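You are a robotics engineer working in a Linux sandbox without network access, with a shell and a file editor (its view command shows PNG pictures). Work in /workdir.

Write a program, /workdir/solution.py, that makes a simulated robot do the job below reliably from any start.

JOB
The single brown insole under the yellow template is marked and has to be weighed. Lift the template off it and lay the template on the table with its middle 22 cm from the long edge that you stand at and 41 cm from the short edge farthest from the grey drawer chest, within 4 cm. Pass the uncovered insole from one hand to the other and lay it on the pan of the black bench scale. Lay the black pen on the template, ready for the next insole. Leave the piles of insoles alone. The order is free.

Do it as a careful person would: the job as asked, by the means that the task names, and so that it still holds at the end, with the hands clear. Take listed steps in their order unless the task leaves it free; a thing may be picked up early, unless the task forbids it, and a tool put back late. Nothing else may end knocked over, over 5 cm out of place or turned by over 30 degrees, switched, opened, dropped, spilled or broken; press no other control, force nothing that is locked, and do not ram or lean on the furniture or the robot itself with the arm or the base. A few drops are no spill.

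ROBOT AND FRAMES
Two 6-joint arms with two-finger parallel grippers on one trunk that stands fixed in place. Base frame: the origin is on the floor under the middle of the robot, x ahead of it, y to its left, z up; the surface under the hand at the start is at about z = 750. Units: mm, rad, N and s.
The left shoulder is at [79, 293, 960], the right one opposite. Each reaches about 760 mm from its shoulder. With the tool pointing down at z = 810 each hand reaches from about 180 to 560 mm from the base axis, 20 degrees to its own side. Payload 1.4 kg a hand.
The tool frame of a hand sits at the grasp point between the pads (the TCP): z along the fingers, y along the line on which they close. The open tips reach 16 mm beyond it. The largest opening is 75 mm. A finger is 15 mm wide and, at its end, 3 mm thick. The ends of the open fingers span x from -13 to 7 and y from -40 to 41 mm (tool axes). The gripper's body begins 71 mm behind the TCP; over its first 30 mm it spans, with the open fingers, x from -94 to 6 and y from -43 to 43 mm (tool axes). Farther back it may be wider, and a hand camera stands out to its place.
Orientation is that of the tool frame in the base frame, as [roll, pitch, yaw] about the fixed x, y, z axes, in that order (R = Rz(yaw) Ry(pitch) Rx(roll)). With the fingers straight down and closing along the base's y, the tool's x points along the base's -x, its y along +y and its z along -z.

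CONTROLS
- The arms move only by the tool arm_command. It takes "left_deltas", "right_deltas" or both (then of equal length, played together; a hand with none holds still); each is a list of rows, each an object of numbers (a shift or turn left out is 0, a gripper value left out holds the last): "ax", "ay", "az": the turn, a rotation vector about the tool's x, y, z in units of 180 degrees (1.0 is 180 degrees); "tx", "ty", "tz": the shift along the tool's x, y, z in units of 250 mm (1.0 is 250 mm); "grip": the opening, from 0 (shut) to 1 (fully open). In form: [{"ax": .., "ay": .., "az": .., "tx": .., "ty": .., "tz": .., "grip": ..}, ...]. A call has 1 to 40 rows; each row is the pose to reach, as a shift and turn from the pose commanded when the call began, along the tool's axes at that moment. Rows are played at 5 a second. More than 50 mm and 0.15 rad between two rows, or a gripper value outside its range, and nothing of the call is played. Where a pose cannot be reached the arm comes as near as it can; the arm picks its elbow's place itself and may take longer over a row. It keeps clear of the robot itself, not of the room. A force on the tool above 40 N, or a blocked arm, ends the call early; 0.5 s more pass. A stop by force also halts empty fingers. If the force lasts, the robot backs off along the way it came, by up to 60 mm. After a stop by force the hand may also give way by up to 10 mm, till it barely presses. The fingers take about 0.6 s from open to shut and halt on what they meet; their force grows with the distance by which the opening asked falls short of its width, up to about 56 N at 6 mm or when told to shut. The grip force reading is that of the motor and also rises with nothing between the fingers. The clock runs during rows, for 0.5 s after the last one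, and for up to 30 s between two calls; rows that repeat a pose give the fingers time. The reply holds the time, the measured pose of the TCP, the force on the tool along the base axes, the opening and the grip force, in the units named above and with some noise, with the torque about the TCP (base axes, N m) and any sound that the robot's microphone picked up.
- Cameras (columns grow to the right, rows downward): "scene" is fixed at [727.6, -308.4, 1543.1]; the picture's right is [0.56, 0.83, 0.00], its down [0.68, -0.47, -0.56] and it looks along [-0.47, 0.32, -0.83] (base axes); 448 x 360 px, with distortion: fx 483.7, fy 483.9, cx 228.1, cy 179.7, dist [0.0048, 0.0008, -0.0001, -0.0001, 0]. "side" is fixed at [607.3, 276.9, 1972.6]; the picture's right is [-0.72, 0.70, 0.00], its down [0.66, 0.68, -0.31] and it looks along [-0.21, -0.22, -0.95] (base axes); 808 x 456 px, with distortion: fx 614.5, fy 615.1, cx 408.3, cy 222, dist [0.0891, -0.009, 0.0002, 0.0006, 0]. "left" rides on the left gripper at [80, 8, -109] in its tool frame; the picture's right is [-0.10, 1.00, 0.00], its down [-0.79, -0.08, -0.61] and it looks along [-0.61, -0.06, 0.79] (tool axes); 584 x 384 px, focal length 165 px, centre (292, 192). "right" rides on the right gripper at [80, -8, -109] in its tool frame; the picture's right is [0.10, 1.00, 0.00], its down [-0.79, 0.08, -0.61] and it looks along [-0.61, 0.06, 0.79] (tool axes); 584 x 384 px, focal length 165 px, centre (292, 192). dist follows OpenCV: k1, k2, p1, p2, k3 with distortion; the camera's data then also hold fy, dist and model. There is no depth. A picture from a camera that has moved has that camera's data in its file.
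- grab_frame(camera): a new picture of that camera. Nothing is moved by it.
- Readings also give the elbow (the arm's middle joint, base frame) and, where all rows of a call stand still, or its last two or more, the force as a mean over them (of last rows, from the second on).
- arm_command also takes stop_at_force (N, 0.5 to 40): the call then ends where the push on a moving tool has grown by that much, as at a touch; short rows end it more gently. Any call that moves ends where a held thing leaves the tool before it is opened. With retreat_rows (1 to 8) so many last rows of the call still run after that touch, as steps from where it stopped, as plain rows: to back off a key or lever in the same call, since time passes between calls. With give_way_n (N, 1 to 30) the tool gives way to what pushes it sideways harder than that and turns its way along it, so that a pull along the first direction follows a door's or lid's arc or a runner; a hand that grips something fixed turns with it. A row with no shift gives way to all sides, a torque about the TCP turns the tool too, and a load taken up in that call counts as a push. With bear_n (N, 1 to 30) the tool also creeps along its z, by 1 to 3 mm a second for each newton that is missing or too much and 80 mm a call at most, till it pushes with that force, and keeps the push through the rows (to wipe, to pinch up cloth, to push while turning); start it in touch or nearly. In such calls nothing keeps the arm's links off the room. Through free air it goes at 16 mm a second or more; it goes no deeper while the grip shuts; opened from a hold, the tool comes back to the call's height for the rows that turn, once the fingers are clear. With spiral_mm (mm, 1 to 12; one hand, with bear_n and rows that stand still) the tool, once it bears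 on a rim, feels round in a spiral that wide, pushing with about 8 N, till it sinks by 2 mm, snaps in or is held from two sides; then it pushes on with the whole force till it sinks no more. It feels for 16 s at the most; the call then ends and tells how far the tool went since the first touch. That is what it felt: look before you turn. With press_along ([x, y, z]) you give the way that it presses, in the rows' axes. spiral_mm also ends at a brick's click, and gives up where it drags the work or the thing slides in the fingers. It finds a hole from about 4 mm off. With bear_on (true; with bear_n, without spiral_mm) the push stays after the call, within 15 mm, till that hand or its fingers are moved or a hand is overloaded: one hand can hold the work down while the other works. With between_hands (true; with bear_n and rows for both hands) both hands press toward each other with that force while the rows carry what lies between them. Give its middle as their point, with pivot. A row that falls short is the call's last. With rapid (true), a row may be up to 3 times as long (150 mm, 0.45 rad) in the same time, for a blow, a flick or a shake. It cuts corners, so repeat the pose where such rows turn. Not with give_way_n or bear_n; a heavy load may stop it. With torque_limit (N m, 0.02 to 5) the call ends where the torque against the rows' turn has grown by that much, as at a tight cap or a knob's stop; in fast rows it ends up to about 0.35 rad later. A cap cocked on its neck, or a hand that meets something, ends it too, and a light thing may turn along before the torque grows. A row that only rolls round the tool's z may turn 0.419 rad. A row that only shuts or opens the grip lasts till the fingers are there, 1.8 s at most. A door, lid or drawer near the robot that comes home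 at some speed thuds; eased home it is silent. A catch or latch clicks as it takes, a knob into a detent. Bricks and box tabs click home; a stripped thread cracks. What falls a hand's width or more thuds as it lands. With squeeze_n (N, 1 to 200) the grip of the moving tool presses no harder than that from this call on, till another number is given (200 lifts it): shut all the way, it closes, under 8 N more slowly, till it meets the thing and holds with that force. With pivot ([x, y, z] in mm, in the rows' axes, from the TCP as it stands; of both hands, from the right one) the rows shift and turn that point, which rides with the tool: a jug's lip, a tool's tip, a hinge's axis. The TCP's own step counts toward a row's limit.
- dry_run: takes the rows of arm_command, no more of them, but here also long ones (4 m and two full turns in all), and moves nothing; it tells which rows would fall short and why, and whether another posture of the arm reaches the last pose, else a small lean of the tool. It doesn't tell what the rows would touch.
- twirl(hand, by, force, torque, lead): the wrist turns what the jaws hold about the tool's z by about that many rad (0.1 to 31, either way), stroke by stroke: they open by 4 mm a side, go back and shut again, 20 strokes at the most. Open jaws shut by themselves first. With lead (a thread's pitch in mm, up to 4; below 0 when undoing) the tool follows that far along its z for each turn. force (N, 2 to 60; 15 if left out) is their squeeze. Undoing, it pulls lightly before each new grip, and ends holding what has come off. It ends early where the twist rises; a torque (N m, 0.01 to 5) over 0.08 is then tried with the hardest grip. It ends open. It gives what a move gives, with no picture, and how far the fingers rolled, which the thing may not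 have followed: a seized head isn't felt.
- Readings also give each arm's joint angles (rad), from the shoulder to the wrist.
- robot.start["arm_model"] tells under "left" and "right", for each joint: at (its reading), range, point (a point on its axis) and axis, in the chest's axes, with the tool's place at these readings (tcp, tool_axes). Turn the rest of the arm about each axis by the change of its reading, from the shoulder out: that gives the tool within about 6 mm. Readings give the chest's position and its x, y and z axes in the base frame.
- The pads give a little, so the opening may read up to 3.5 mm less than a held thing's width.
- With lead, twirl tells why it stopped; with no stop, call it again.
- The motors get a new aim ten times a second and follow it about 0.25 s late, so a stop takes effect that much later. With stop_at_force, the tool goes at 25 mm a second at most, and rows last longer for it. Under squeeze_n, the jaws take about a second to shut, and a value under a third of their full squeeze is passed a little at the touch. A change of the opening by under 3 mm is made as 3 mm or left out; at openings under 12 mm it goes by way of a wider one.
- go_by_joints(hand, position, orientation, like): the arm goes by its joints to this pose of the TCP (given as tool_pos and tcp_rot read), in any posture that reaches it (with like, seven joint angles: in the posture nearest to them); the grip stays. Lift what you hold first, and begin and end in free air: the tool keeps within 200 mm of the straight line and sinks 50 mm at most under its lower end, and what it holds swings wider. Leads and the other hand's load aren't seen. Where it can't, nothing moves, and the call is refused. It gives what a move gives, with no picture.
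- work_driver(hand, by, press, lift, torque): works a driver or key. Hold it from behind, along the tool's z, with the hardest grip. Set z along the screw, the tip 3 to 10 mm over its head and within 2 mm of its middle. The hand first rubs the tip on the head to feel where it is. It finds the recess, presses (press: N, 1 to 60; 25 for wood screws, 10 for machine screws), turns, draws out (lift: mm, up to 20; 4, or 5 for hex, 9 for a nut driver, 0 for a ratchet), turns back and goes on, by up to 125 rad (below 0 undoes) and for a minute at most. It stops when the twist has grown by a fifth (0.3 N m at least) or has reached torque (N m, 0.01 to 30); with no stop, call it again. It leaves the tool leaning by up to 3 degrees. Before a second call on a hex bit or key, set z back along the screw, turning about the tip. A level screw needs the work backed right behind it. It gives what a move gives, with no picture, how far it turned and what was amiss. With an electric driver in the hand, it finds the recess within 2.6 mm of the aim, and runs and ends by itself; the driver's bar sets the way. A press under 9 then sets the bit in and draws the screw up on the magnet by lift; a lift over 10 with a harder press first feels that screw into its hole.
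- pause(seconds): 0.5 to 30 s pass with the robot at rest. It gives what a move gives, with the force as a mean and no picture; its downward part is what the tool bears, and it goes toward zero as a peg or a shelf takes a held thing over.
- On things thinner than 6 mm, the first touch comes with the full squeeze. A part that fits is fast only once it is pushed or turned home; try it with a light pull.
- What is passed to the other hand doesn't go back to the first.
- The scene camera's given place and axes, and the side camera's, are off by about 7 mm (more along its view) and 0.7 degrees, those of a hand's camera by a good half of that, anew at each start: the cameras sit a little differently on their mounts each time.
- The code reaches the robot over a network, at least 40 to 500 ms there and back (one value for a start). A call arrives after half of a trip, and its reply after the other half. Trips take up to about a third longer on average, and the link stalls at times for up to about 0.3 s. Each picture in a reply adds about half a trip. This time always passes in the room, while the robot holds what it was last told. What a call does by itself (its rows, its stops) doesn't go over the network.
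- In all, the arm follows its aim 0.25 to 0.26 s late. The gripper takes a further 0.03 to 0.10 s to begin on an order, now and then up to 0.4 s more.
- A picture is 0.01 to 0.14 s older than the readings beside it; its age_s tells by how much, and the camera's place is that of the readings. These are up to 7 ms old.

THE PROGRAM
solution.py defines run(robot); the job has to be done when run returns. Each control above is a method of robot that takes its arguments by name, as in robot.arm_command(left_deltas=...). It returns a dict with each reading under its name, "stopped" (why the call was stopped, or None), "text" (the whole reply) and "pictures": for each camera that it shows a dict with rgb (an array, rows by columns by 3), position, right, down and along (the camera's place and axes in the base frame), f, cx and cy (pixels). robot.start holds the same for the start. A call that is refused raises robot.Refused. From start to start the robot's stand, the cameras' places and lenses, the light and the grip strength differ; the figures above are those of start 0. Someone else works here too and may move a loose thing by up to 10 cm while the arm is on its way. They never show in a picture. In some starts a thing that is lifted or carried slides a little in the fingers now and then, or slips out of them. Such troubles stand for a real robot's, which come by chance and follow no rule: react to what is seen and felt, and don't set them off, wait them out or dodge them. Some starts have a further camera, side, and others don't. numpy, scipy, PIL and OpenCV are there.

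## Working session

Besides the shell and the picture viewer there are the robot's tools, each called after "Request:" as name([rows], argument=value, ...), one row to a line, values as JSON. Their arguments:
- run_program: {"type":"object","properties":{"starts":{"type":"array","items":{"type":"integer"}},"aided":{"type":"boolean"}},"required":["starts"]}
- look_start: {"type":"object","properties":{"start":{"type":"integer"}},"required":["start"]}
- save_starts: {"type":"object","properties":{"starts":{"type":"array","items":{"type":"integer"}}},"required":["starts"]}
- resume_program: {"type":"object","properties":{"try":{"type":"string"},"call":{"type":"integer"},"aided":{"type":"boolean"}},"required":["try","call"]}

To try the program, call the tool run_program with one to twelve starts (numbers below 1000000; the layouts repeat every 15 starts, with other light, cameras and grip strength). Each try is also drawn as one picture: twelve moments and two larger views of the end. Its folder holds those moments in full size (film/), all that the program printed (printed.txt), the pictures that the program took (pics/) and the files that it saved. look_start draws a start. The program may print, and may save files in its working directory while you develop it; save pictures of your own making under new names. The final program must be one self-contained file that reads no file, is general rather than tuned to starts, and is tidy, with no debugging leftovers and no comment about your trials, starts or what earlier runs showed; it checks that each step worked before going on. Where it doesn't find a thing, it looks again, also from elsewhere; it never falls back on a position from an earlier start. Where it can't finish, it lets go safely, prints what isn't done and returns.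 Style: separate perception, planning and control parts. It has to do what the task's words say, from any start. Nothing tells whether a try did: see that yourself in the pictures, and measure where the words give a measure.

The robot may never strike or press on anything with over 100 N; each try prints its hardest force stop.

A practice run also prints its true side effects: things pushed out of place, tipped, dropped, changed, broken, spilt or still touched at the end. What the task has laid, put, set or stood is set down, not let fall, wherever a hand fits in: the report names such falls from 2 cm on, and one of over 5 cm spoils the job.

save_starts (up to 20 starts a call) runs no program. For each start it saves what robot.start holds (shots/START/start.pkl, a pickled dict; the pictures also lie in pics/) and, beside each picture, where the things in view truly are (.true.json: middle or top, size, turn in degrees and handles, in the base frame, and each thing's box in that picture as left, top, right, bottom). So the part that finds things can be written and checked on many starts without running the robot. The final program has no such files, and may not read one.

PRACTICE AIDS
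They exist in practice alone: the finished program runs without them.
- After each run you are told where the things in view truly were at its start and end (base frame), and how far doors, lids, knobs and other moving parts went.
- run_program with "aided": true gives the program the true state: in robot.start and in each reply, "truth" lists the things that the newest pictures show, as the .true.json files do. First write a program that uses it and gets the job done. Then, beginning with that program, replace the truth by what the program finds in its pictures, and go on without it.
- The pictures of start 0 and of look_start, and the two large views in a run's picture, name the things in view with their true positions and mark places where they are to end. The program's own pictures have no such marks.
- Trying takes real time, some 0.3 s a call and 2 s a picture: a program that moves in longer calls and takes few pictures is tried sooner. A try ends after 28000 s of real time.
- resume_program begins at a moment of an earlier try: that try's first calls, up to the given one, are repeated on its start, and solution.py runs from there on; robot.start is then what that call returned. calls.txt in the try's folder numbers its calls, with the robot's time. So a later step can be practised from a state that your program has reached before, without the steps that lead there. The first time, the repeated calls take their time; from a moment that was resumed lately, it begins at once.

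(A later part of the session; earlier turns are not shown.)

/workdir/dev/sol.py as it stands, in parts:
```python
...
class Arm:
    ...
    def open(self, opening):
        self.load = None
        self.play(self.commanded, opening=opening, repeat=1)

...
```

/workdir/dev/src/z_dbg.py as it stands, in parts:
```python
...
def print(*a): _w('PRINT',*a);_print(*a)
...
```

Request:
run_program(starts=[115,1085,1094,1004,1041,1088,1011,1044,1045,1071])

```text
start 115: the program ran to its end; ended at 207 s after 211 calls; force stops 0; side effects: none; picture: runs/029_start115/film.png
truly, at the start (base frame, mm): left marking template middle [572.0, 98.0, 759.0], turned -45.0 degrees; table marking spot top [552.0, -85.0, 750.0], turned -135.0 degrees; right insole middle [580.0, 99.0, 756.0], turned -45.0 degrees; bench scale pan top [451.0, -225.0, 768.0], turned -135.0 degrees; pen middle [376.0, -11.0, 755.0], turned -108.0 degrees; bench scale tare button middle [339.0, -190.0, 769.0], slid to -0.0 (shut 0.0, open 2.0); bench scale middle [438.0, -212.0, 759.0], turned -135.0 degrees; paper slip middle [612.0, -272.0, 751.0], its own corners [[603.0, -228.0, 750.0], [568.0, -264.0, 750.0], [620.0, -316.0, 750.0], [655.0, -281.0, 750.0]], 100% lying open; left insole middle [681.0, 197.0, 791.0], turned -45.0 degrees; left insole middle [679.0, 202.0, 785.0], turned -45.0 degrees; left insole middle [690.0, 214.0, 780.0], turned -47.0 degrees; marked left insole middle [344.0, -479.0, 805.0], turned 136.0 degrees; marked left insole middle [359.0, -467.0, 768.0], turned 137.0 degrees; marked left insole middle [344.0, -489.0, 818.0], turned 132.0 degrees; marked left insole middle [354.0, -482.0, 793.0], turned 136.0 degrees; left insole middle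 [695.0, 230.0, 774.0], turned -49.0 degrees
truly, at the end (base frame, mm): left marking template middle [546.0, -59.0, 755.0], turned -46.0 degrees; table marking spot top [552.0, -85.0, 750.0], turned -135.0 degrees; right insole middle [462.0, -226.0, 773.0], turned -139.0 degrees; bench scale pan top [451.0, -225.0, 768.0], turned -135.0 degrees; pen middle [551.0, -64.0, 764.0], turned -46.0 degrees; marked left insole middle [346.0, -495.0, 824.0], turned 131.0 degrees; marked left insole middle [344.0, -489.0, 818.0], turned 132.0 degrees; marked left insole middle [344.0, -479.0, 805.0], turned 136.0 degrees; marked left insole middle [349.0, -492.0, 812.0], turned 132.0 degrees; marked left insole middle [356.0, -487.0, 799.0], turned 135.0 degrees; marked left insole middle [354.0, -482.0, 793.0], turned 136.0 degrees; marked left insole middle [362.0, -486.0, 787.0], turned 138.0 degrees; marked left insole middle [370.0, -485.0, 781.0], turned 138.0 degrees; marked left insole middle [359.0, -467.0, 768.0], turned 137.0 degrees; marked left insole middle [365.0, -482.0, 775.0], turned 136.0 degrees; marked left insole middle [371.0, -476.0, 761.0], turned 142.0 degrees
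truly, parts that move: bench scale tare button slides from 0 (shut) to 2 (open) mm: -0 at the start, -0 to -0 on the way, -0 at the end
Done: laying the template at its place on the table
Done: passing the insole from hand to hand onto the scale
Done: laying the pen on the template

start 1085: the program ran to its end; ended at 214 s after 226 calls; force stops 0; side effects: none; picture: runs/029_start1085/film.png
truly, at the start (base frame, mm): left marking template middle [572.0, 169.0, 759.0], turned -45.0 degrees; table marking spot top [552.0, -14.0, 750.0], turned -135.0 degrees; right insole middle [580.0, 170.0, 756.0], turned -45.0 degrees; bench scale pan top [451.0, -154.0, 768.0], turned -135.0 degrees; pen middle [376.0, 59.0, 755.0], turned -108.0 degrees; bench scale tare button middle [339.0, -119.0, 769.0], slid to -0.0 (shut 0.0, open 2.0); bench scale middle [438.0, -141.0, 759.0], turned -135.0 degrees; marked left insole middle [344.0, -408.0, 805.0], turned 136.0 degrees; marked left insole middle [344.0, -418.0, 818.0], turned 132.0 degrees; marked left insole middle [359.0, -396.0, 768.0], turned 137.0 degrees; marked left insole middle [354.0, -411.0, 793.0], turned 136.0 degrees; marked left insole middle [346.0, -425.0, 824.0], turned 131.0 degrees; marked left insole middle [349.0, -422.0, 812.0], turned 132.0 degrees; marked left insole middle [356.0, -416.0, 799.0], turned 135.0 degrees; marked left insole middle [363.0, -415.0, 787.0], turned 138.0 degrees; paper slip middle [612.0, -201.0, 751.0], its own corners [[603.0, -158.0, 750.0], [568.0, -193.0, 750.0], [620.0, -245.0, 750.0], [656.0, -210.0, 750.0]], 100% lying open
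truly, at the end (base frame, mm): left marking template middle [543.0, 18.0, 755.0], turned -47.0 degrees; table marking spot top [552.0, -14.0, 750.0], turned -135.0 degrees; right insole middle [446.0, -156.0, 773.0], turned -135.0 degrees; bench scale pan top [451.0, -154.0, 768.0], turned -135.0 degrees; pen middle [552.0, 12.0, 764.0], turned -47.0 degrees; marked left insole middle [346.0, -425.0, 824.0], turned 131.0 degrees; marked left insole middle [344.0, -418.0, 818.0], turned 132.0 degrees; marked left insole middle [349.0, -422.0, 812.0], turned 132.0 degrees; marked left insole middle [344.0, -408.0, 805.0], turned 136.0 degrees; marked left insole middle [356.0, -416.0, 799.0], turned 135.0 degrees; marked left insole middle [354.0, -411.0, 793.0], turned 136.0 degrees; marked left insole middle [363.0, -415.0, 787.0], turned 138.0 degrees; marked left insole middle [371.0, -414.0, 781.0], turned 138.0 degrees; marked left insole middle [365.0, -411.0, 775.0], turned 136.0 degrees; marked left insole middle [359.0, -396.0, 768.0], turned 137.0 degrees; marked left insole middle [371.0, -405.0, 761.0], turned 142.0 degrees
truly, parts that move: bench scale tare button slides from 0 (shut) to 2 (open) mm: -0 at the start, -0 to -0 on the way, -0 at the end
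Done: laying the template at its place on the table
Done: passing the insole from hand to hand onto the scale
Done: laying the pen on the template

start 1094: the program ran to its end; ended at 223 s after 226 calls; force stops 0; side effects: insole held was dropped, not set down; right insole was let fall 14 cm into its place; picture: runs/029_start1094/film.png
truly, at the start (base frame, mm): left marking template middle [572.0, 169.0, 759.0], turned -45.0 degrees; table marking spot top [552.0, -14.0, 750.0], turned -135.0 degrees; right insole middle [580.0, 170.0, 756.0], turned -45.0 degrees; bench scale pan top [451.0, -154.0, 768.0], turned -135.0 degrees; pen middle [376.0, 59.0, 755.0], turned -108.0 degrees; bench scale tare button middle [339.0, -120.0, 769.0], slid to -0.0 (shut 0.0, open 2.0); bench scale middle [438.0, -141.0, 759.0], turned -135.0 degrees; marked left insole middle [344.0, -408.0, 805.0], turned 136.0 degrees; marked left insole middle [344.0, -418.0, 818.0], turned 132.0 degrees; marked left insole middle [346.0, -425.0, 824.0], turned 131.0 degrees; marked left insole middle [349.0, -422.0, 812.0], turned 132.0 degrees; marked left insole middle [354.0, -411.0, 793.0], turned 136.0 degrees; marked left insole middle [356.0, -416.0, 799.0], turned 135.0 degrees; marked left insole middle [359.0, -396.0, 768.0], turned 137.0 degrees; marked left insole middle [362.0, -415.0, 787.0], turned 138.0 degrees; marked left insole middle [365.0, -411.0, 775.0], turned 136.0 degrees
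truly, at the end (base frame, mm): left marking template middle [542.0, 21.0, 755.0], turned -47.0 degrees; table marking spot top [552.0, -14.0, 750.0], turned -135.0 degrees; right insole middle [481.0, -243.0, 772.0], turned -174.0 degrees; bench scale pan top [451.0, -154.0, 768.0], turned -135.0 degrees; pen middle [556.0, 16.0, 764.0], turned -46.0 degrees; marked left insole middle [346.0, -425.0, 824.0], turned 131.0 degrees; marked left insole middle [344.0, -418.0, 818.0], turned 132.0 degrees; marked left insole middle [349.0, -422.0, 812.0], turned 132.0 degrees; marked left insole middle [344.0, -408.0, 805.0], turned 136.0 degrees; marked left insole middle [356.0, -416.0, 799.0], turned 135.0 degrees; marked left insole middle [354.0, -411.0, 793.0], turned 136.0 degrees; marked left insole middle [362.0, -415.0, 787.0], turned 138.0 degrees; marked left insole middle [370.0, -414.0, 781.0], turned 138.0 degrees; marked left insole middle [365.0, -411.0, 775.0], turned 136.0 degrees; marked left insole middle [359.0, -396.0, 768.0], turned 137.0 degrees; marked left insole middle [371.0, -406.0, 761.0], turned 142.0 degrees
truly, parts that move: bench scale tare button slides from 0 (shut) to 2 (open) mm: -0 at the start, -0 to -0 on the way, -0 at the end
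Setback in passing the insole from hand to hand onto the scale: the insole lies off the pan.
Setback in passing the insole from hand to hand onto the scale: it is out of reach.
Setback in passing the insole from hand to hand onto the scale: it is out of reach.
Setback in passing the insole from hand to hand onto the scale: it is out of reach.
Setback in passing the insole from hand to hand onto the scale: it is out of reach.
Setback in passing the insole from hand to hand onto the scale: it is out of reach.
Setback in passing the insole from hand to hand onto the scale: it is out of reach.
Setback in passing the insole from hand to hand onto the scale: it is out of reach.
Done: laying the template at its place on the table
NOT done: passing the insole from hand to hand onto the scale
Done: laying the pen on the template

start 1004: the program ran to its end; ended at 226 s after 218 calls; force stops 0; side effects: none; picture: runs/029_start1004/film.png
truly, at the start (base frame, mm): left marking template middle [572.0, 169.0, 759.0], turned -45.0 degrees; table marking spot top [552.0, -14.0, 750.0], turned -135.0 degrees; right insole middle [580.0, 170.0, 756.0], turned -45.0 degrees; bench scale pan top [451.0, -154.0, 768.0], turned -135.0 degrees; pen middle [376.0, 59.0, 755.0], turned -108.0 degrees; bench scale tare button middle [339.0, -120.0, 769.0], slid to -0.0 (shut 0.0, open 2.0); bench scale middle [438.0, -141.0, 759.0], turned -135.0 degrees; marked left insole middle [344.0, -408.0, 805.0], turned 136.0 degrees; marked left insole middle [344.0, -418.0, 818.0], turned 132.0 degrees; marked left insole middle [346.0, -425.0, 824.0], turned 131.0 degrees; marked left insole middle [349.0, -422.0, 812.0], turned 132.0 degrees; marked left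 insole middle [354.0, -411.0, 793.0], turned 136.0 degrees; marked left insole middle [359.0, -396.0, 768.0], turned 137.0 degrees; marked left insole middle [356.0, -416.0, 799.0], turned 135.0 degrees; marked left insole middle [362.0, -415.0, 787.0], turned 138.0 degrees; marked left insole middle [365.0, -411.0, 775.0], turned 136.0 degrees
truly, at the end (base frame, mm): left marking template middle [547.0, 18.0, 755.0], turned -46.0 degrees; table marking spot top [552.0, -14.0, 750.0], turned -135.0 degrees; right insole middle [457.0, -154.0, 773.0], turned -137.0 degrees; bench scale pan top [451.0, -154.0, 768.0], turned -135.0 degrees; pen middle [563.0, 13.0, 764.0], turned -45.0 degrees; marked left insole middle [346.0, -425.0, 824.0], turned 131.0 degrees; marked left insole middle [344.0, -418.0, 818.0], turned 132.0 degrees; marked left insole middle [349.0, -422.0, 812.0], turned 132.0 degrees; marked left insole middle [344.0, -408.0, 805.0], turned 136.0 degrees; marked left insole middle [356.0, -416.0, 799.0], turned 135.0 degrees; marked left insole middle [354.0, -411.0, 793.0], turned 136.0 degrees; marked left insole middle [362.0, -415.0, 787.0], turned 138.0 degrees; marked left insole middle [370.0, -414.0, 781.0], turned 138.0 degrees; marked left insole middle [365.0, -411.0, 775.0], turned 136.0 degrees; marked left insole middle [359.0, -396.0, 768.0], turned 137.0 degrees; marked left insole middle [371.0, -406.0, 761.0], turned 142.0 degrees
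truly, parts that move: bench scale tare button slides from 0 (shut) to 2 (open) mm: -0 at the start, -0 to -0 on the way, -0 at the end
Done: laying the template at its place on the table
Done: passing the insole from hand to hand onto the scale
Done: laying the pen on the template

start 1041: the program ran to its end; ended at 201 s after 184 calls; force stops 0; side effects: none; picture: runs/029_start1041/film.png
truly, at the start (base frame, mm): left marking template middle [501.0, 98.0, 759.0], turned -45.0 degrees; table marking spot top [481.0, -85.0, 750.0], turned -135.0 degrees; right insole middle [510.0, 99.0, 756.0], turned -45.0 degrees; bench scale pan top [380.0, -225.0, 768.0], turned -135.0 degrees; pen middle [305.0, -11.0, 755.0], turned -108.0 degrees; bench scale middle [368.0, -212.0, 759.0], turned -135.0 degrees; bench scale tare button middle [268.0, -190.0, 769.0], slid to -0.0 (shut 0.0, open 2.0); paper slip middle [541.0, -272.0, 751.0], its own corners [[532.0, -228.0, 750.0], [497.0, -264.0, 750.0], [549.0, -316.0, 750.0], [585.0, -281.0, 750.0]], 100% lying open; wedge insole middle [636.0, -194.0, 812.0], turned -147.0 degrees; wedge insole middle [643.0, -206.0, 835.0], turned -148.0 degrees; wedge insole middle [645.0, -217.0, 842.0], turned -148.0 degrees; wedge insole middle [642.0, -209.0, 828.0], turned -145.0 degrees; wedge insole middle [642.0, -198.0, 820.0], turned -146.0 degrees; wedge insole middle [632.0, -182.0, 790.0], turned -145.0 degrees; wedge insole middle [638.0, -186.0, 797.0], turned -146.0 degrees; wedge insole middle [640.0, -194.0, 805.0], turned -143.0 degrees
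truly, at the end (base frame, mm): left marking template middle [470.0, -46.0, 755.0], turned -46.0 degrees; table marking spot top [481.0, -85.0, 750.0], turned -135.0 degrees; right insole middle [372.0, -231.0, 773.0], turned -138.0 degrees; bench scale pan top [380.0, -225.0, 768.0], turned -135.0 degrees; pen middle [480.0, -53.0, 764.0], turned -45.0 degrees; marked left insole middle [275.0, -495.0, 824.0], turned 131.0 degrees; marked left insole middle [273.0, -489.0, 818.0], turned 132.0 degrees; marked left insole middle [279.0, -492.0, 812.0], turned 132.0 degrees; marked left insole middle [273.0, -479.0, 805.0], turned 136.0 degrees; marked left insole middle [285.0, -487.0, 799.0], turned 135.0 degrees; marked left insole middle [283.0, -482.0, 793.0], turned 136.0 degrees; marked left insole middle [292.0, -486.0, 787.0], turned 138.0 degrees; marked left insole middle [300.0, -485.0, 781.0], turned 138.0 degrees; marked left insole middle [294.0, -482.0, 775.0], turned 136.0 degrees; marked left insole middle [288.0, -467.0, 768.0], turned 137.0 degrees; marked left insole middle [300.0, -476.0, 761.0], turned 142.0 degrees
truly, parts that move: bench scale tare button slides from 0 (shut) to 2 (open) mm: -0 at the start, -0 to -0 on the way, -0 at the end
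Done: laying the template at its place on the table
Done: passing the insole from hand to hand onto the scale
Done: laying the pen on the template

start 1088: the program ran to its end; ended at 493 s after 510 calls; force stops 0; side effects: left marking template was let fall 3 cm into its place; picture: runs/029_start1088/film.png
truly, at the start (base frame, mm): left marking template middle [607.0, 63.0, 759.0], turned -45.0 degrees; table marking spot top [587.0, -120.0, 750.0], turned -135.0 degrees; right insole middle [616.0, 64.0, 756.0], turned -45.0 degrees; bench scale pan top [487.0, -260.0, 768.0], turned -135.0 degrees; pen middle [412.0, -47.0, 755.0], turned -108.0 degrees; bench scale tare button middle [374.0, -225.0, 769.0], slid to -0.0 (shut 0.0, open 2.0); bench scale middle [474.0, -247.0, 759.0], turned -135.0 degrees; marked left insole middle [379.0, -514.0, 805.0], turned 136.0 degrees; marked left insole middle [379.0, -524.0, 818.0], turned 132.0 degrees; marked left insole middle [381.0, -531.0, 824.0], turned 131.0 degrees; marked left insole middle [385.0, -528.0, 812.0], turned 132.0 degrees; marked left insole middle [389.0, -517.0, 793.0], turned 136.0 degrees; marked left insole middle [395.0, -502.0, 768.0], turned 137.0 degrees; marked left insole middle [391.0, -522.0, 799.0], turned 135.0 degrees; marked left insole middle [398.0, -521.0, 787.0], turned 138.0 degrees; marked left insole middle [400.0, -517.0, 775.0], turned 136.0 degrees
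truly, at the end (base frame, mm): left marking template middle [571.0, -86.0, 755.0], turned -45.0 degrees; table marking spot top [587.0, -120.0, 750.0], turned -135.0 degrees; right insole middle [615.0, 64.0, 756.0], turned -45.0 degrees; bench scale pan top [487.0, -260.0, 768.0], turned -135.0 degrees; pen middle [592.0, -97.0, 764.0], turned 150.0 degrees; marked left insole middle [381.0, -531.0, 824.0], turned 131.0 degrees; marked left insole middle [379.0, -524.0, 818.0], turned 132.0 degrees; marked left insole middle [379.0, -514.0, 805.0], turned 136.0 degrees; marked left insole middle [385.0, -528.0, 812.0], turned 132.0 degrees; marked left insole middle [391.0, -522.0, 799.0], turned 135.0 degrees; marked left insole middle [389.0, -517.0, 793.0], turned 136.0 degrees; marked left insole middle [398.0, -521.0, 787.0], turned 138.0 degrees; marked left insole middle [395.0, -502.0, 768.0], turned 137.0 degrees; marked left insole middle [406.0, -520.0, 781.0], turned 138.0 degrees; marked left insole middle [400.0, -517.0, 775.0], turned 136.0 degrees; bench scale tare button middle [374.0, -225.0, 769.0], slid to -0.0 (shut 0.0, open 2.0)
truly, parts that move: bench scale tare button slides from 0 (shut) to 2 (open) mm: -0 at the start, -0 to -0 on the way, -0 at the end
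Setback in laying the template at its place on the table: the template lies off its place.
Setback in laying the template at its place on the table: the left hand does not get to its place.
Setback in laying the template at its place on the table: the template has moved.
Setback in passing the insole from hand to hand onto the scale: the fingers are not astride the insole.
Setback in passing the insole from hand to hand onto the scale: the fingers are not astride the insole.
Setback in passing the insole from hand to hand onto the scale: the fingers are not astride the insole.
Setback in passing the insole from hand to hand onto the scale: the fingers are not astride the insole.
Setback in passing the insole from hand to hand onto the scale: the fingers are not astride the insole.
Setback in passing the insole from hand to hand onto the scale: the fingers are not astride the insole.
Setback in passing the insole from hand to hand onto the scale: the fingers are not astride the insole.
Setback in passing the insole from hand to hand onto the scale: the fingers are not astride the insole.
Done: laying the template at its place on the table
NOT done: passing the insole from hand to hand onto the scale
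Done: laying the pen on the template

start 1011: the program ran to its end; ended at 194 s after 196 calls; force stops 0; side effects: none; picture: runs/029_start1011/film.png
truly, at the start (base frame, mm): left marking template middle [501.0, 99.0, 759.0], turned -45.0 degrees; table marking spot top [481.0, -85.0, 750.0], turned -135.0 degrees; right insole middle [510.0, 100.0, 756.0], turned -45.0 degrees; bench scale pan top [380.0, -225.0, 768.0], turned -135.0 degrees; pen middle [305.0, -11.0, 755.0], turned -108.0 degrees; bench scale tare button middle [268.0, -190.0, 769.0], slid to -0.0 (shut 0.0, open 2.0); bench scale middle [368.0, -212.0, 759.0], turned -135.0 degrees; left insole middle [611.0, 197.0, 791.0], turned -45.0 degrees; left insole middle [608.0, 202.0, 785.0], turned -45.0 degrees; left insole middle [619.0, 215.0, 780.0], turned -46.0 degrees; left insole middle [624.0, 230.0, 774.0], turned -49.0 degrees; left insole middle [629.0, 243.0, 767.0], turned -51.0 degrees; paper slip middle [541.0, -272.0, 751.0], its own corners [[532.0, -228.0, 750.0], [497.0, -264.0, 750.0], [549.0, -316.0, 750.0], [585.0, -281.0, 750.0]], 100% lying open; marked left insole middle [273.0, -479.0, 805.0], turned 136.0 degrees; wedge insole middle [643.0, -206.0, 835.0], turned -148.0 degrees; marked left insole middle [273.0, -489.0, 818.0], turned 132.0 degrees
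truly, at the end (base frame, mm): left marking template middle [469.0, -50.0, 755.0], turned -45.0 degrees; table marking spot top [481.0, -85.0, 750.0], turned -135.0 degrees; right insole middle [380.0, -229.0, 773.0], turned -139.0 degrees; bench scale pan top [380.0, -225.0, 768.0], turned -135.0 degrees; pen middle [482.0, -57.0, 764.0], turned -44.0 degrees; marked left insole middle [275.0, -495.0, 824.0], turned 131.0 degrees; marked left insole middle [273.0, -489.0, 818.0], turned 132.0 degrees; marked left insole middle [279.0, -492.0, 812.0], turned 132.0 degrees; marked left insole middle [273.0, -479.0, 805.0], turned 136.0 degrees; marked left insole middle [285.0, -487.0, 799.0], turned 135.0 degrees; marked left insole middle [283.0, -482.0, 793.0], turned 136.0 degrees; marked left insole middle [292.0, -486.0, 787.0], turned 138.0 degrees; marked left insole middle [300.0, -485.0, 781.0], turned 138.0 degrees; marked left insole middle [294.0, -482.0, 775.0], turned 136.0 degrees; marked left insole middle [289.0, -467.0, 768.0], turned 137.0 degrees; marked left insole middle [300.0, -476.0, 761.0], turned 142.0 degrees
truly, parts that move: bench scale tare button slides from 0 (shut) to 2 (open) mm: -0 at the start, -0 to -0 on the way, -0 at the end
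Done: laying the template at its place on the table
Done: passing the insole from hand to hand onto the scale
Done: laying the pen on the template

start 1044: the program ran to its end; ended at 228 s after 205 calls; force stops 0; side effects: none; picture: runs/029_start1044/film.png
truly, at the start (base frame, mm): left marking template middle [537.0, 134.0, 759.0], turned -45.0 degrees; table marking spot top [516.0, -49.0, 750.0], turned -135.0 degrees; right insole middle [545.0, 135.0, 756.0], turned -45.0 degrees; bench scale pan top [416.0, -189.0, 768.0], turned -135.0 degrees; pen middle [341.0, 24.0, 755.0], turned -108.0 degrees; bench scale tare button middle [303.0, -155.0, 769.0], slid to -0.0 (shut 0.0, open 2.0); bench scale middle [403.0, -177.0, 759.0], turned -135.0 degrees; marked left insole middle [308.0, -443.0, 805.0], turned 136.0 degrees; marked left insole middle [309.0, -454.0, 818.0], turned 132.0 degrees; marked left insole middle [311.0, -460.0, 824.0], turned 131.0 degrees; marked left insole middle [314.0, -457.0, 812.0], turned 132.0 degrees; marked left insole middle [319.0, -447.0, 793.0], turned 136.0 degrees; marked left insole middle [321.0, -452.0, 799.0], turned 135.0 degrees; marked left insole middle [324.0, -432.0, 768.0], turned 137.0 degrees; marked left insole middle [327.0, -450.0, 787.0], turned 138.0 degrees; paper slip middle [576.0, -237.0, 751.0], its own corners [[568.0, -193.0, 750.0], [533.0, -228.0, 750.0], [585.0, -281.0, 750.0], [620.0, -245.0, 750.0]], 100% lying open
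truly, at the end (base frame, mm): left marking template middle [514.0, -12.0, 755.0], turned -45.0 degrees; table marking spot top [516.0, -49.0, 750.0], turned -135.0 degrees; right insole middle [399.0, -197.0, 773.0], turned -142.0 degrees; bench scale pan top [416.0, -189.0, 768.0], turned -135.0 degrees; pen middle [525.0, -21.0, 764.0], turned -44.0 degrees; marked left insole middle [311.0, -460.0, 824.0], turned 131.0 degrees; marked left insole middle [309.0, -454.0, 818.0], turned 132.0 degrees; marked left insole middle [314.0, -457.0, 812.0], turned 132.0 degrees; marked left insole middle [308.0, -443.0, 805.0], turned 136.0 degrees; marked left insole middle [321.0, -452.0, 799.0], turned 135.0 degrees; marked left insole middle [319.0, -447.0, 793.0], turned 136.0 degrees; marked left insole middle [327.0, -450.0, 787.0], turned 138.0 degrees; marked left insole middle [335.0, -449.0, 781.0], turned 138.0 degrees; marked left insole middle [330.0, -446.0, 775.0], turned 136.0 degrees; marked left insole middle [324.0, -432.0, 768.0], turned 137.0 degrees; marked left insole middle [336.0, -441.0, 761.0], turned 142.0 degrees
truly, parts that move: bench scale tare button slides from 0 (shut) to 2 (open) mm: -0 at the start, -0 to -0 on the way, -0 at the end
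Done: laying the template at its place on the table
Done: passing the insole from hand to hand onto the scale
Done: laying the pen on the template

start 1045: the program ran to its end; ended at 252 s after 243 calls; force stops 0; side effects: none; picture: runs/029_start1045/film.png
truly, at the start (base frame, mm): left marking template middle [572.0, 98.0, 759.0], turned -45.0 degrees; table marking spot top [552.0, -85.0, 750.0], turned -135.0 degrees; right insole middle [580.0, 99.0, 756.0], turned -45.0 degrees; bench scale pan top [451.0, -225.0, 768.0], turned -135.0 degrees; pen middle [376.0, -11.0, 755.0], turned -108.0 degrees; bench scale tare button middle [339.0, -190.0, 769.0], slid to -0.0 (shut 0.0, open 2.0); bench scale middle [438.0, -212.0, 759.0], turned -135.0 degrees; marked left insole middle [344.0, -479.0, 805.0], turned 136.0 degrees; marked left insole middle [344.0, -489.0, 818.0], turned 132.0 degrees; left insole middle [681.0, 197.0, 791.0], turned -45.0 degrees; left insole middle [679.0, 202.0, 785.0], turned -45.0 degrees; marked left insole middle [346.0, -495.0, 824.0], turned 131.0 degrees; marked left insole middle [349.0, -492.0, 812.0], turned 132.0 degrees; marked left insole middle [354.0, -482.0, 793.0], turned 136.0 degrees; marked left insole middle [356.0, -487.0, 799.0], turned 135.0 degrees; marked left insole middle [359.0, -467.0, 768.0], turned 137.0 degrees
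truly, at the end (base frame, mm): left marking template middle [548.0, -55.0, 755.0], turned -47.0 degrees; table marking spot top [552.0, -85.0, 750.0], turned -135.0 degrees; right insole middle [463.0, -229.0, 773.0], turned -138.0 degrees; bench scale pan top [451.0, -225.0, 768.0], turned -135.0 degrees; pen middle [552.0, -58.0, 764.0], turned -46.0 degrees; marked left insole middle [346.0, -495.0, 824.0], turned 131.0 degrees; marked left insole middle [344.0, -489.0, 818.0], turned 132.0 degrees; marked left insole middle [344.0, -479.0, 805.0], turned 136.0 degrees; marked left insole middle [349.0, -492.0, 812.0], turned 132.0 degrees; marked left insole middle [356.0, -487.0, 799.0], turned 135.0 degrees; marked left insole middle [354.0, -482.0, 793.0], turned 136.0 degrees; marked left insole middle [362.0, -486.0, 787.0], turned 138.0 degrees; marked left insole middle [370.0, -485.0, 781.0], turned 138.0 degrees; marked left insole middle [359.0, -467.0, 768.0], turned 137.0 degrees; marked left insole middle [365.0, -482.0, 775.0], turned 136.0 degrees; marked left insole middle [371.0, -476.0, 761.0], turned 142.0 degrees
truly, parts that move: bench scale tare button slides from 0 (shut) to 2 (open) mm: -0 at the start, -0 to -0 on the way, -0 at the end
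Setback in passing the insole from hand to hand onto the scale: the insole has moved.
Done: laying the template at its place on the table
Done: passing the insole from hand to hand onto the scale
Done: laying the pen on the template

start 1071: the program ran to its end; ended at 203 s after 199 calls; force stops 0; side effects: none; picture: runs/029_start1071/film.png
truly, at the start (base frame, mm): left marking template middle [501.0, 98.0, 759.0], turned -45.0 degrees; table marking spot top [481.0, -85.0, 750.0], turned -135.0 degrees; right insole middle [510.0, 99.0, 756.0], turned -45.0 degrees; bench scale pan top [380.0, -225.0, 768.0], turned -135.0 degrees; pen middle [305.0, -11.0, 755.0], turned -108.0 degrees; bench scale tare button middle [268.0, -190.0, 769.0], slid to -0.0 (shut 0.0, open 2.0); bench scale middle [368.0, -212.0, 759.0], turned -135.0 degrees; left insole middle [611.0, 197.0, 791.0], turned -45.0 degrees; left insole middle [608.0, 202.0, 785.0], turned -45.0 degrees; left insole middle [619.0, 214.0, 780.0], turned -47.0 degrees; left insole middle [624.0, 230.0, 774.0], turned -49.0 degrees; left insole middle [629.0, 243.0, 767.0], turned -51.0 degrees; left insole middle [633.0, 253.0, 761.0], turned -51.0 degrees; left insole middle [636.0, 262.0, 755.0], turned -52.0 degrees; paper slip middle [541.0, -272.0, 751.0], its own corners [[532.0, -228.0, 750.0], [497.0, -264.0, 750.0], [549.0, -316.0, 750.0], [585.0, -281.0, 750.0]], 100% lying open; marked left insole middle [273.0, -479.0, 805.0], turned 136.0 degrees
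truly, at the end (base frame, mm): left marking template middle [468.0, -49.0, 755.0], turned -45.0 degrees; table marking spot top [481.0, -85.0, 750.0], turned -135.0 degrees; right insole middle [374.0, -225.0, 773.0], turned -138.0 degrees; bench scale pan top [380.0, -225.0, 768.0], turned -135.0 degrees; pen middle [482.0, -59.0, 764.0], turned -45.0 degrees; marked left insole middle [275.0, -495.0, 824.0], turned 131.0 degrees; marked left insole middle [273.0, -489.0, 818.0], turned 132.0 degrees; marked left insole middle [279.0, -492.0, 812.0], turned 132.0 degrees; marked left insole middle [273.0, -479.0, 805.0], turned 136.0 degrees; marked left insole middle [285.0, -487.0, 799.0], turned 135.0 degrees; marked left insole middle [283.0, -482.0, 793.0], turned 136.0 degrees; marked left insole middle [292.0, -486.0, 787.0], turned 138.0 degrees; marked left insole middle [300.0, -485.0, 781.0], turned 138.0 degrees; marked left insole middle [294.0, -482.0, 775.0], turned 136.0 degrees; marked left insole middle [288.0, -467.0, 768.0], turned 137.0 degrees; marked left insole middle [300.0, -476.0, 761.0], turned 142.0 degrees
truly, parts that move: bench scale tare button slides from 0 (shut) to 2 (open) mm: -0 at the start, -0 to -0 on the way, -0 at the end
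Done: laying the template at its place on the table
Done: passing the insole from hand to hand onto the scale
Done: laying the pen on the template
```

```bash
cd /workdir; awk '/== hand_over/{f=1} f' runs/029_start1094/trace.txt | awk '/== seize/{f=1} f' | head -62 | cut -c1-150
```

```text
 108.2 == seize
 111.3     mv r [492.5 111.8 792.8] err [1.6 0.5 1.8] F [-2.6 -2.2  1. ] o 49.0 13.7   
 113.0     mv l [495.8 175.5 792.6] err [-3.4  2.1  2.8] F [-4.2  0.7 -0.5] o 75.1 0.1   
 114.6     mv l [490.6 225.5 845.3] err [-4.7 -2.2 -8. ] F [-0.6 -1.3 -2.1] o 75.1 0.2   
 118.6     mv l [269.7 377.1 978.5] err [-0.1 -2.8 -1.6] F [-1.4 -0.6 -3.6] o 75.1 0.1   
 119.4     mv l [269.9 377.2 978.5] err [ 0.  -2.7 -1.6] F [-0.6 -0.3 -1.8] o 75.1 0.1   
 119.4   fit 30 insole 0.93 w0.78 [491.6 112.5 802. ] [  2.8   7.6 -92.3]
 119.4  load insole [ 1.5 -0.8 -9.3] [-0.9 -0.7  0.5] 50.8 20.2
 119.4 == carry
 122.3     mv r [ 449.4 -146.2  791.3] err [-3.9  0.2 -6. ] F [ 1.8  0.2 -3.6] o 50.8 20.6   
 123.1     mv r [ 454.8 -147.1  798.5] err [-4.2 -0.9 -6.6] F [ 0.4  0.6 -1.5] o 50.8 20.5   
 123.1   fit 31 insole 0.80 w0.77 [ 454.4 -145.3  807.7] [   3.     1.8 -136.2]
 123.1  load insole [ 1.5  0.1 -9.3] [-1.4  1.  -0.2] 50.8 20.5
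 123.1 == set_down
 124.0     mv r [ 461.1 -145.6  795.1] err [0.7 0.1 3.1] F [-2.  -0.4  2.1] o 50.8 20.2   
 124.8     mv r [ 454.7 -146.6  784.5] err [-0.5 -0.1  2.3] F [-0.8  0.7  1.7] o 50.8 21.0   
 125.6     mv r [ 453.9 -146.8  779.9] err [-1.2 -0.3  0.2] F [-0.1  0.3  2.6] o 50.8 21.0   
 126.4     mv r [ 454.3 -146.8  779.3] err [-0.8 -0.3  2.1] F [-2.5 -0.6  3.1] o 50.8 20.9   
 127.2     mv r [ 454.6 -146.4  779.1] err [-0.6  0.1  4.4] F [-2.1 -0.1  3.2] o 50.8 21.0   
 128.0     mv r [ 455.1 -145.6  778.9] err [-0.1  0.7  6.6] F [-1.7 -0.9  5.7] o 50.8 21.2   
 128.8     mv r [ 455.5 -144.8  778.4] err [0.3 1.5 8.6] F [-3.5 -1.9  6.7] o 50.8 20.7   
 129.6     mv r [ 455.7 -144.   777.8] err [ 0.5  2.1 10.5] F [-5.6 -2.8  8.8] o 50.8 21.0   
 129.6 touch True [ 455.7 -144.   777.8]
 130.4     mv r [ 455.9 -143.8  778.9] err [0.7 2.3 7.5] F [-2.4 -1.5  3.4] o 50.8 20.6   
 131.6     mv r [ 457.6 -145.7  779. ] err [2.3 0.4 7.6] F [-1.9 -0.8  5.1] o 74.8 0.6   
 132.9     mv r [ 452.9 -147.6  841.5] err [-4.4 -1.8 -7.3] F [-0.3 -0.2 -0.8] o 74.8 0.8   
 132.9 == check_insole
 134.5     mv r [ 413.6 -182.7  875.1] err [-2.7 -1.3  0.1] F [-0.8 -0.1 -0.3] o 74.8 0.7   
 134.5   mount 0.76 [-1.6  1.7  3.8]
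 134.5   search 32 insole
 134.5   fit 32 insole 0.40 w1.00 [ 434.3 -176.9  856. ] [   0.1  -20.9 -127. ]
 137.5     mv r [ 271.8 -379.   976.5] err [ 1.9  1.  -3.6] F [-1.4  0.9 -2.3] o 74.8 0.0   
 137.5   search 33 insole 0.46 [706. 260.] -45; 0.43 [732. -98.] 24; 0.41 [ 836. -100.] 141;
 137.5   search 34 insole 0.47 [690. 238.] -45;
 142.3     mv r [ 647.1 -138.7  881.7] err [ 1.7 -2.   6.7] F [3.8 0.1 0.8] o 74.8 0.1   
 142.3   mount 0.79 [-1.4  1.7  3.5]
 142.3   search 35 insole
 142.3   fit 35 insole 0.35 w1.00 [ 687.  -109.8  817.3] [15.5  2.6 30.2]
 146.2     mv r [ 274.1 -378.2  980.4] err [4.1 1.8 0.4] F [ 5.4 -1.9  2.6] o 74.8 0.0   
 148.4     mv l [419.2 150.  952.6] err [-3.1  2.5  2.6] F [-7.1  3.4 -3.2] o 75.1 0.1   
 148.4   mount 0.93 [ 4.1  2.9 -5. ]
 148.4   search 36 insole 0.47 [ 486. -264.] -3;
 151.3     mv l [272.  377.4 979.2] err [ 2.  -2.6 -0.8] F [-2.2 -2.3 -2.2] o 75.1 0.0   
 153.3     mv r [ 430.  -261.6  876.4] err [-1.  -0.6  1.4] F [-6.  -0.6 -2. ] o 74.8 0.0   
 153.3   mount 0.75 [-2.   1.7  5.1]
 153.3   search 37 insole 0.57 [ 534. -224.] -9; 0.48 [ 484. -230.] -168; 0.43 [ 584. -232.] 177;
 153.3   fit 37 insole 0.41 w1.00 [ 552.2 -216.   734.3] [-12.2  -3.   -5.7]
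 153.3   fit 37 insole 0.94 w1.00 [ 485.8 -240.1  780.8] [  -7.4   -2.1 -175.2]
 153.3   fit 37 insole 0.94 w1.00 [ 485.8 -240.1  780.8] [  -7.4   -2.1 -175.2]
 153.3   fit 37 insole 0.44 w1.00 [ 470.5 -237.8  818.7] [13.8 11.6  7.8]
 155.7     mv r [372.3 -53.6 951.2] err [-0.1 -1.2  1.2] F [-5.4 -6.5 -3. ] o 74.8 0.1   
 155.7   mount 0.88 [-1.6  1.7  4. ]
 155.7   search 38 insole 0.59 [ 484. -234.] -174; 0.46 [ 362. -360.] 138; 0.44 [ 534. -232.] 180;
 158.7     mv r [ 320.7 -323.2  874.3] err [-0.3  0.1 -0.7] F [2.8 1.  2.1] o 74.8 0.1   
 158.7   mount 0.96 [-1.5  1.7  3.9]
 158.7   search 39 insole 0.45 [ 370. -392.] 138; 0.42 [ 484. -258.] 18;
 158.7   fit 39 insole 0.43 w1.00 [ 365.4 -395.8  782.2] [ 11.3  11.  132.2]
 158.7   fit 39 insole 0.47 w1.00 [ 464.8 -252.3  806.1] [-3.3  4.5  2.6]
 158.7   fit 39 insole 0.18 w1.00 [ 293.2 -300.8  758.1] [  7.1   7.5 131.8]
 161.1     mv r [ 478.5 -234.   877.7] err [-0.6 -2.   2.7] F [-7.8 -1.9 -1.1] o 74.8 0.1   
 161.1   mount 0.75 [-1.7  1.8  4.3]
 161.1   search 40 insole 0.61 [ 516. -234.] -177; 0.45 [ 566. -230.] 177;
```

```bash
cd /workdir; python3 dev/vp.py 029_start1094 2 1 0 0 584 384 31 32
```

```text
(no output)
```

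View /workdir/dev/out/t.png

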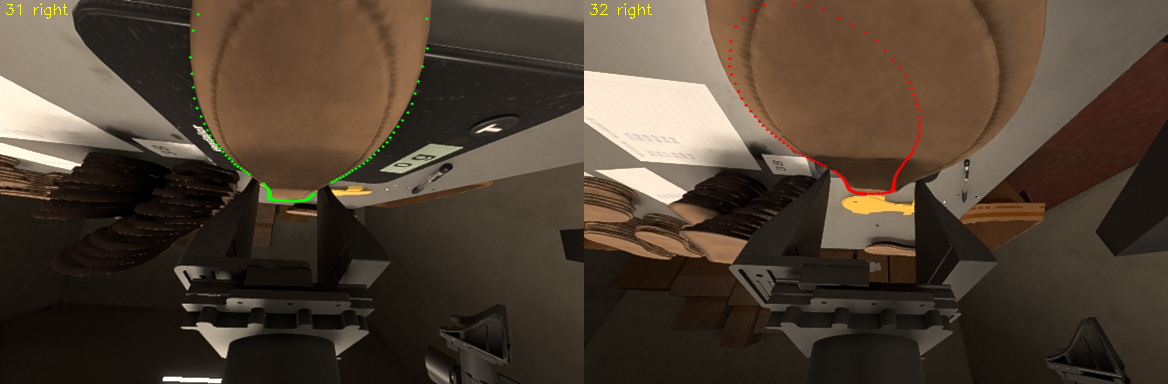

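```bash
cd /workdir; cat dev/t7.py; cat > dev/t23.py <<'E'
import glob,re,sys
for d in sorted(sum((glob.glob(f'/workdir/runs/{r}_start*') for r in sys.argv[1:]),[])):
    L=open(d+'/trace.txt').read().split('\n')
    for i,l in enumerate(L):
        if '== check_insole' in l and ' mv ' in L[i-1] and 'touch' in L[i-4]:
            ld=[x for x in L[:i] if ' load insole' in x][-1];fo=[x for x in L[:i] if 'follow insole' in x][-1]
            print(d[-12:],fo.split('insole')[1],ld.split('insole')[1],'| after',L[i-2].split(' o ')[1].strip(),L[i-1].split(' o ')[1].strip())
E
python3 dev/t23.py 014 015 023 029; python3 dev/t7.py 029
```

```text
import sys;sys.path.insert(0,'/workdir/dev')
from vp import *
import glob,os
np.set_printoptions(precision=1,suppress=True,linewidth=200)
T=lambda r,s:pose(r[s+'_tool_pos'],Rotation.from_euler('xyz',r[s+'_tcp_rot']).as_matrix())
for d in sorted(sum((glob.glob('/workdir/runs/'+a+'*') for a in sys.argv[1:]),[])):
    L,P=runlog(os.path.basename(d))
    idx=[i for i in range(len(P)) if P[i][0]=='right' and 30<P[i][2]['left_opening']<60 and P[i][2]['right_opening']>70]
    if not idx: continue
    idx=[i for i in idx if i-idx[0]<7]
    r0,r1=P[idx[0]][2],P[idx[-1]][2];l,r=T(r1,'left'),T(r1,'right');h=np.r_[direction(bearing(l[:2,2])),0]
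    f=[x for x in L if x[1]==idx[-1]][-1][5];g=[x for x in L if x[1]==idx[0]-1][-1][5]
    tl=lambda F,t:np.degrees(np.arccos(-(inv(F)@t)[2,2]))
    print(d[-3:],len(idx),'left moved',l[:3,3]-T(r0,'left')[:3,3],'tips %.0f corners %.0f'%((apply(r,TIP)-apply(l,TIP))@h,(apply(r,[-94,0,-71])-apply(l,[-94,0,-71]))@h),'read tilts %.1f %.1f'%(tl(np.eye(4),l),tl(np.eye(4),r)),'rel %.1f %.1f'%(tl(g,T(r0,'left')),tl(f,r)),'x %.0f %.0f'%(apply(inv(g)@T(r0,'left'),TIP)[0],apply(inv(f)@r,TIP)[0]))
015_start101  [-7.3 -5.1 -7.5]  [-4.9 -0.4 -8.2] [ 0.1 -0.4  0.5] 49.6 20.2 | after 74.7 0.1 74.7 0.0
015_start108  [-4.5 -5.7 -8.5]  [-3.   0.1 -8.3] [ 1.  -1.  -0.5] 49.8 21.5 | after 74.9 0.0 74.9 0.1
015_start109  [-7.1 -4.7 -9.5]  [-3.8  0.  -7. ] [-0.6 -1.1  1. ] 47.6 22.2 | after 74.5 0.1 74.5 0.0
023_start110  [-1.5 -3.9 -6.1]  [ 0.2 -0.9 -4.4] [-0.5 -1.4  0.8] 50.2 20.4 | after 75.0 0.1 75.0 0.0
023_start111  [-1.9 -4.5 -9.4]  [-5.   2.7 -9.9] [-3.6 -6.1 -0.9] 48.1 21.9 | after 74.9 0.1 75.1 0.1
023_start112  [-3.2 -4.3 -6.4]  [ 0.6  0.3 -6.3] [-0.9 -0.2 -1. ] 50.0 21.0 | after 75.0 0.0 75.0 0.1
023_start113  [-1.1 -3.7 -9. ]  [ -3.1   5.9 -19.5] [ -6.3 -11.1  -1. ] 51.9 20.6 | after 74.6 0.1 74.8 0.1
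023_start114  [-3.3 -3.  -4.6]  [-1.3 -0.4 -3.5] [ 0.2  0.3 -0.9] 49.2 21.2 | after 74.8 0.0 75.0 0.1
023_start116  [-4.1 -5.8 -8.2]  [-3.6 -0.  -6.8] [3.2 0.2 1.5] 47.9 21.4 | after 74.9 0.1 74.9 0.0
023_start117  [-3.8 -5.3 -7.7]  [-0.3 -0.4 -7.2] [-1.7  0.2 -0.7] 49.1 21.4 | after 74.9 0.0 75.1 0.1
023_start118  [-3.4 -1.6 -2.7]  [-0.8 -1.2 -2.5] [ 1.1  1.1 -0.5] 50.2 21.7 | after 74.9 0.1 74.9 0.0
023_start119  [-2.6 -5.3 -6.9]  [-0.4 -0.2 -4.5] [-0.4  1.1 -1.3] 50.0 21.0 | after 74.7 0.2 74.7 0.0
29_start1004  [-2.1 -5.1 -7. ]  [ 0.9 -0.2 -5.9] [-0.9  0.3 -1.3] 50.0 21.3 | after 75.0 0.2 75.0 0.1
29_start1011  [-3.6 -6.2 -6.3]  [-6.9  2.8 -6.1] [-3.1 -6.6 -2.7] 48.3 22.1 | after 75.1 0.2 75.1 0.0
29_start1041  [-0.9 -4.4 -8.1]  [  1.9   5.3 -12.8] [-6.2 -6.8 -2.4] 51.6 21.4 | after 74.4 0.1 74.5 0.1
29_start1044  [-1.6 -7.6 -3.2]  [  3.7   9.8 -15.6] [-7.1 -8.9 -6.6] 48.1 19.4 | after 74.5 0.1 75.0 0.0
29_start1045  [-1.3 -4.5 -6.6]  [-1.4 -0.  -6.5] [ 1.4  0.2 -0.7] 48.2 21.4 | after 75.0 0.1 75.0 0.0
29_start1071  [-2.8 -5.1 -8.4]  [ -4.    2.8 -12.4] [-4.8 -8.  -1.5] 50.9 21.9 | after 74.9 0.2 74.9 0.0
29_start1085  [-0.5 -4.1 -6.7]  [ 0.6  1.  -2.4] [ 0.7 -2.3  1. ] 48.9 19.5 | after 75.1 0.1 75.1 0.2
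29_start1094  [-2.3 -5.  -7.2]  [ 1.5  0.1 -9.3] [-1.4  1.  -0.2] 50.8 20.5 | after 74.8 0.6 74.8 0.8
029_start115  [-4.3 -4.6 -6.3]  [-4.2 -0.9 -2.7] [ 1.2 -0.2 -1. ] 49.1 21.4 | after 75.1 0.1 75.1 0.1
004 5 left moved [-0.2 -0.5 -0.3] tips 61 corners 41 read tilts 40.8 48.9 rel 41.1 42.3 x -81 -3
011 5 left moved [ 0.3 -0.5  0.1] tips 68 corners 43 read tilts 42.1 45.1 rel 41.7 41.8 x -82 -3
041 4 left moved [-0.1 -0.4 -0.1] tips 63 corners 41 read tilts 42.9 45.3 rel 42.1 41.9 x -78 -1
044 6 left moved [ 0.2 -0.3 -0.3] tips 63 corners 49 read tilts 41.5 51.0 rel 39.8 42.5 x -76 -2
045 4 left moved [ 0.1  0.2 -0.1] tips 66 corners 42 read tilts 40.2 47.2 rel 41.9 41.7 x -79 -2
071 4 left moved [-0.4 -0.2 -0.4] tips 65 corners 41 read tilts 43.0 44.7 rel 42.0 41.8 x -78 -3
085 6 left moved [0.6 0.5 0.3] tips 72 corners 54 read tilts 43.7 46.5 rel 45.8 41.6 x -77 -1
094 6 left moved [ 0.1 -0.5 -0.5] tips 63 corners 43 read tilts 40.5 49.1 rel 41.2 42.0 x -80 -2
115 5 left moved [ 0.2 -0.4  0. ] tips 71 corners 45 read tilts 38.0 48.6 rel 40.1 42.0 x -82 -4
```

```bash
cd /workdir; grep -v " mv " runs/029_start1088/trace.txt | awk '/goal/{f=1} f' | grep -v -E "mount|search" | head -75 | cut -c1-150
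```

```text
  14.7 goal [575.3 -88.5 758. ] [  0.    0.  -46.2]
  14.7 == pick
  16.8   fit 6 template 0.93 w1.00 [597.9  65.8 751.1] [ -0.5   1.4 -46. ]
  16.8 plan left -23 0.0 35 [575.3 -88.5 758. ] [  0.    0.  -46.2]
  16.8 == lift
  19.7   fit 7 template 0.96 w1.00 [606.4  68.7 749.3] [ -1.1   1.5 -46.3]
  19.7  follow template [-28.   -7.7  47.2]
  22.8   fit 8 template 0.97 w1.00 [607.8  68.6 750.2] [ -0.9   1.2 -46.3]
  22.8  follow template [-22.9   1.8  19.7]
  25.8   fit 9 template 0.96 w1.00 [608.6  68.4 749.8] [ -0.9   1.1 -46.4]
  25.8  follow template [-24.4   1.3  11.8]
  31.6 touch True [597.4  85.3 753.8]
  31.6   fit 10 template 0.96 w1.00 [608.7  68.4 749.7] [ -0.8   1.2 -46.5]
  31.6  follow template [-20.8   2.7   3.7]
  31.6 == seize
  36.6   fit 11 template 0.86 w1.00 [607.9  68.  784.2] [ -0.3   0.6 -46.8]
  36.6  load template [-20.6   2.2   3.4] [-0.4  0.5  0.1] 33.8 31.1
  36.6 == carry
  43.7   fit 12 template 0.73 w1.00 [576.3 -90.5 798.1] [ -2.1   0.4 -45.8]
  43.7  load template [-21.7   2.4   4.4] [1.1 0.8 0. ] 33.8 31.4
  43.7 == set_down
  65.5 touch True [568.2 -76.  750.8]
  69.3 == check_template
  70.4   fit 13 template 0.95 w1.00 [ 600.5 -113.8  778.3] [ -2.3  -4.7 -46.5]
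  70.4 PRINT Setback in laying the template at its place on the table: the template lies off its place.
  70.4 == recover
  70.4 == pick
  71.8   fit 14 template 0.97 w1.00 [573.1 -95.5 734.8] [ -2.8  -1.8 -46.9]
  71.8 plan left -23 0.0 35 [575.3 -88.5 758. ] [  0.    0.  -46.2]
  71.8 == lift
  76.4   fit 15 template 0.88 w1.00 [577.7 -91.7 744.5] [ -3.    0.6 -46.5]
  76.4  follow template [-24.9  -3.6  34.8]
  77.6   fit 16 template 0.87 w1.00 [578.9 -91.3 744.9] [ -3.3   0.6 -46.3]
  77.6  follow template [-24.4  -0.7  20.6]
  81.5   fit 17 template 0.88 w1.00 [580.5 -93.1 746. ] [ -3.4   0.4 -46.3]
  81.5  follow template [-26.8   1.6   9.8]
  91.8 touch True [567.6 -74.1 743.4]
  91.8   fit 18 template 0.94 w1.00 [581.  -92.9 745.6] [ -3.4   0.3 -46.4]
  91.8  follow template [-23.6   2.5  -2.1]
  91.8 == seize
  96.8   fit 19 template 0.91 w1.00 [584.4 -95.4 779.3] [ -4.1   1.1 -46.3]
  96.8  load template [-27.6   1.7  -1.6] [ 0.7 -0.2 -0.1] 34.6 31.8
  96.8 == carry
 101.8 PRINT Setback in laying the template at its place on the table: the left hand does not get to its place.
 101.8 == recover
 103.6 == set_down
 122.6 touch True [570.5 -78.5 744.7]
 129.1 == pick
 130.2   fit 20 template 0.92 w1.00 [ 609.6 -123.9  780.1] [ -2.3  -4.4 -47.5]
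 130.2 plan left -90 0.0 35.0 [575.3 -88.5 758. ] [  0.    0.  -46.2]
 130.2 == lift
 134.6   fit 21 template 0.21 w1.00 [ 621.9 -135.   786.2] [ -3.9 -17.5 -45.5]
 134.6 PRINT Setback in laying the template at its place on the table: the template has moved.
 134.6 == recover
 137.6 == pick
 139.0   fit 22 template 0.94 w1.00 [ 578.4 -101.7  740.2] [ -3.   -0.4 -47.6]
 139.0 plan left -23 0.0 42 [575.3 -88.5 758. ] [  0.    0.  -46.2]
 139.0 == lift
 143.6   fit 23 template 0.89 w1.00 [ 584.1 -100.1  743.8] [ -2.9   0.4 -47.7]
 143.6  follow template [-26.5  -4.4  41.2]
 145.7   fit 24 template 0.89 w1.00 [586.9 -98.  744.6] [ -3.    0.3 -47.4]
 145.7  follow template [-21.4  -2.5  19.5]
 149.0   fit 25 template 0.88 w1.00 [587.4 -98.2 744.7] [ -2.9   0.2 -47.4]
 149.0  follow template [-24.3   1.3  10.6]
 157.5 touch True [576.1 -80.3 741.9]
 157.5   fit 26 template 0.99 w1.00 [588.  -98.2 744.9] [ -2.7   0.4 -47.4]
 157.5  follow template [-21.2   2.6  -2.4]
 157.5 == seize
 165.7   fit 27 template 0.94 w1.00 [ 592.8 -102.5  791.3] [ -2.3  -0.4 -48.3]
 165.7  load template [-26.3   2.3  -3.2] [-0.3 -0.2  0.9] 34.6 32.3
 165.7 == carry
 168.2   fit 28 template 0.94 w1.00 [575.2 -87.3 794.6] [ -2.7   0.7 -46.4]
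 168.2  load template [-26.4   2.6  -3.1] [-0.1 -0.3  1.2] 34.6 32.5
 168.2 == set_down
 174.1 touch True [558.3 -67.8 777. ]
```

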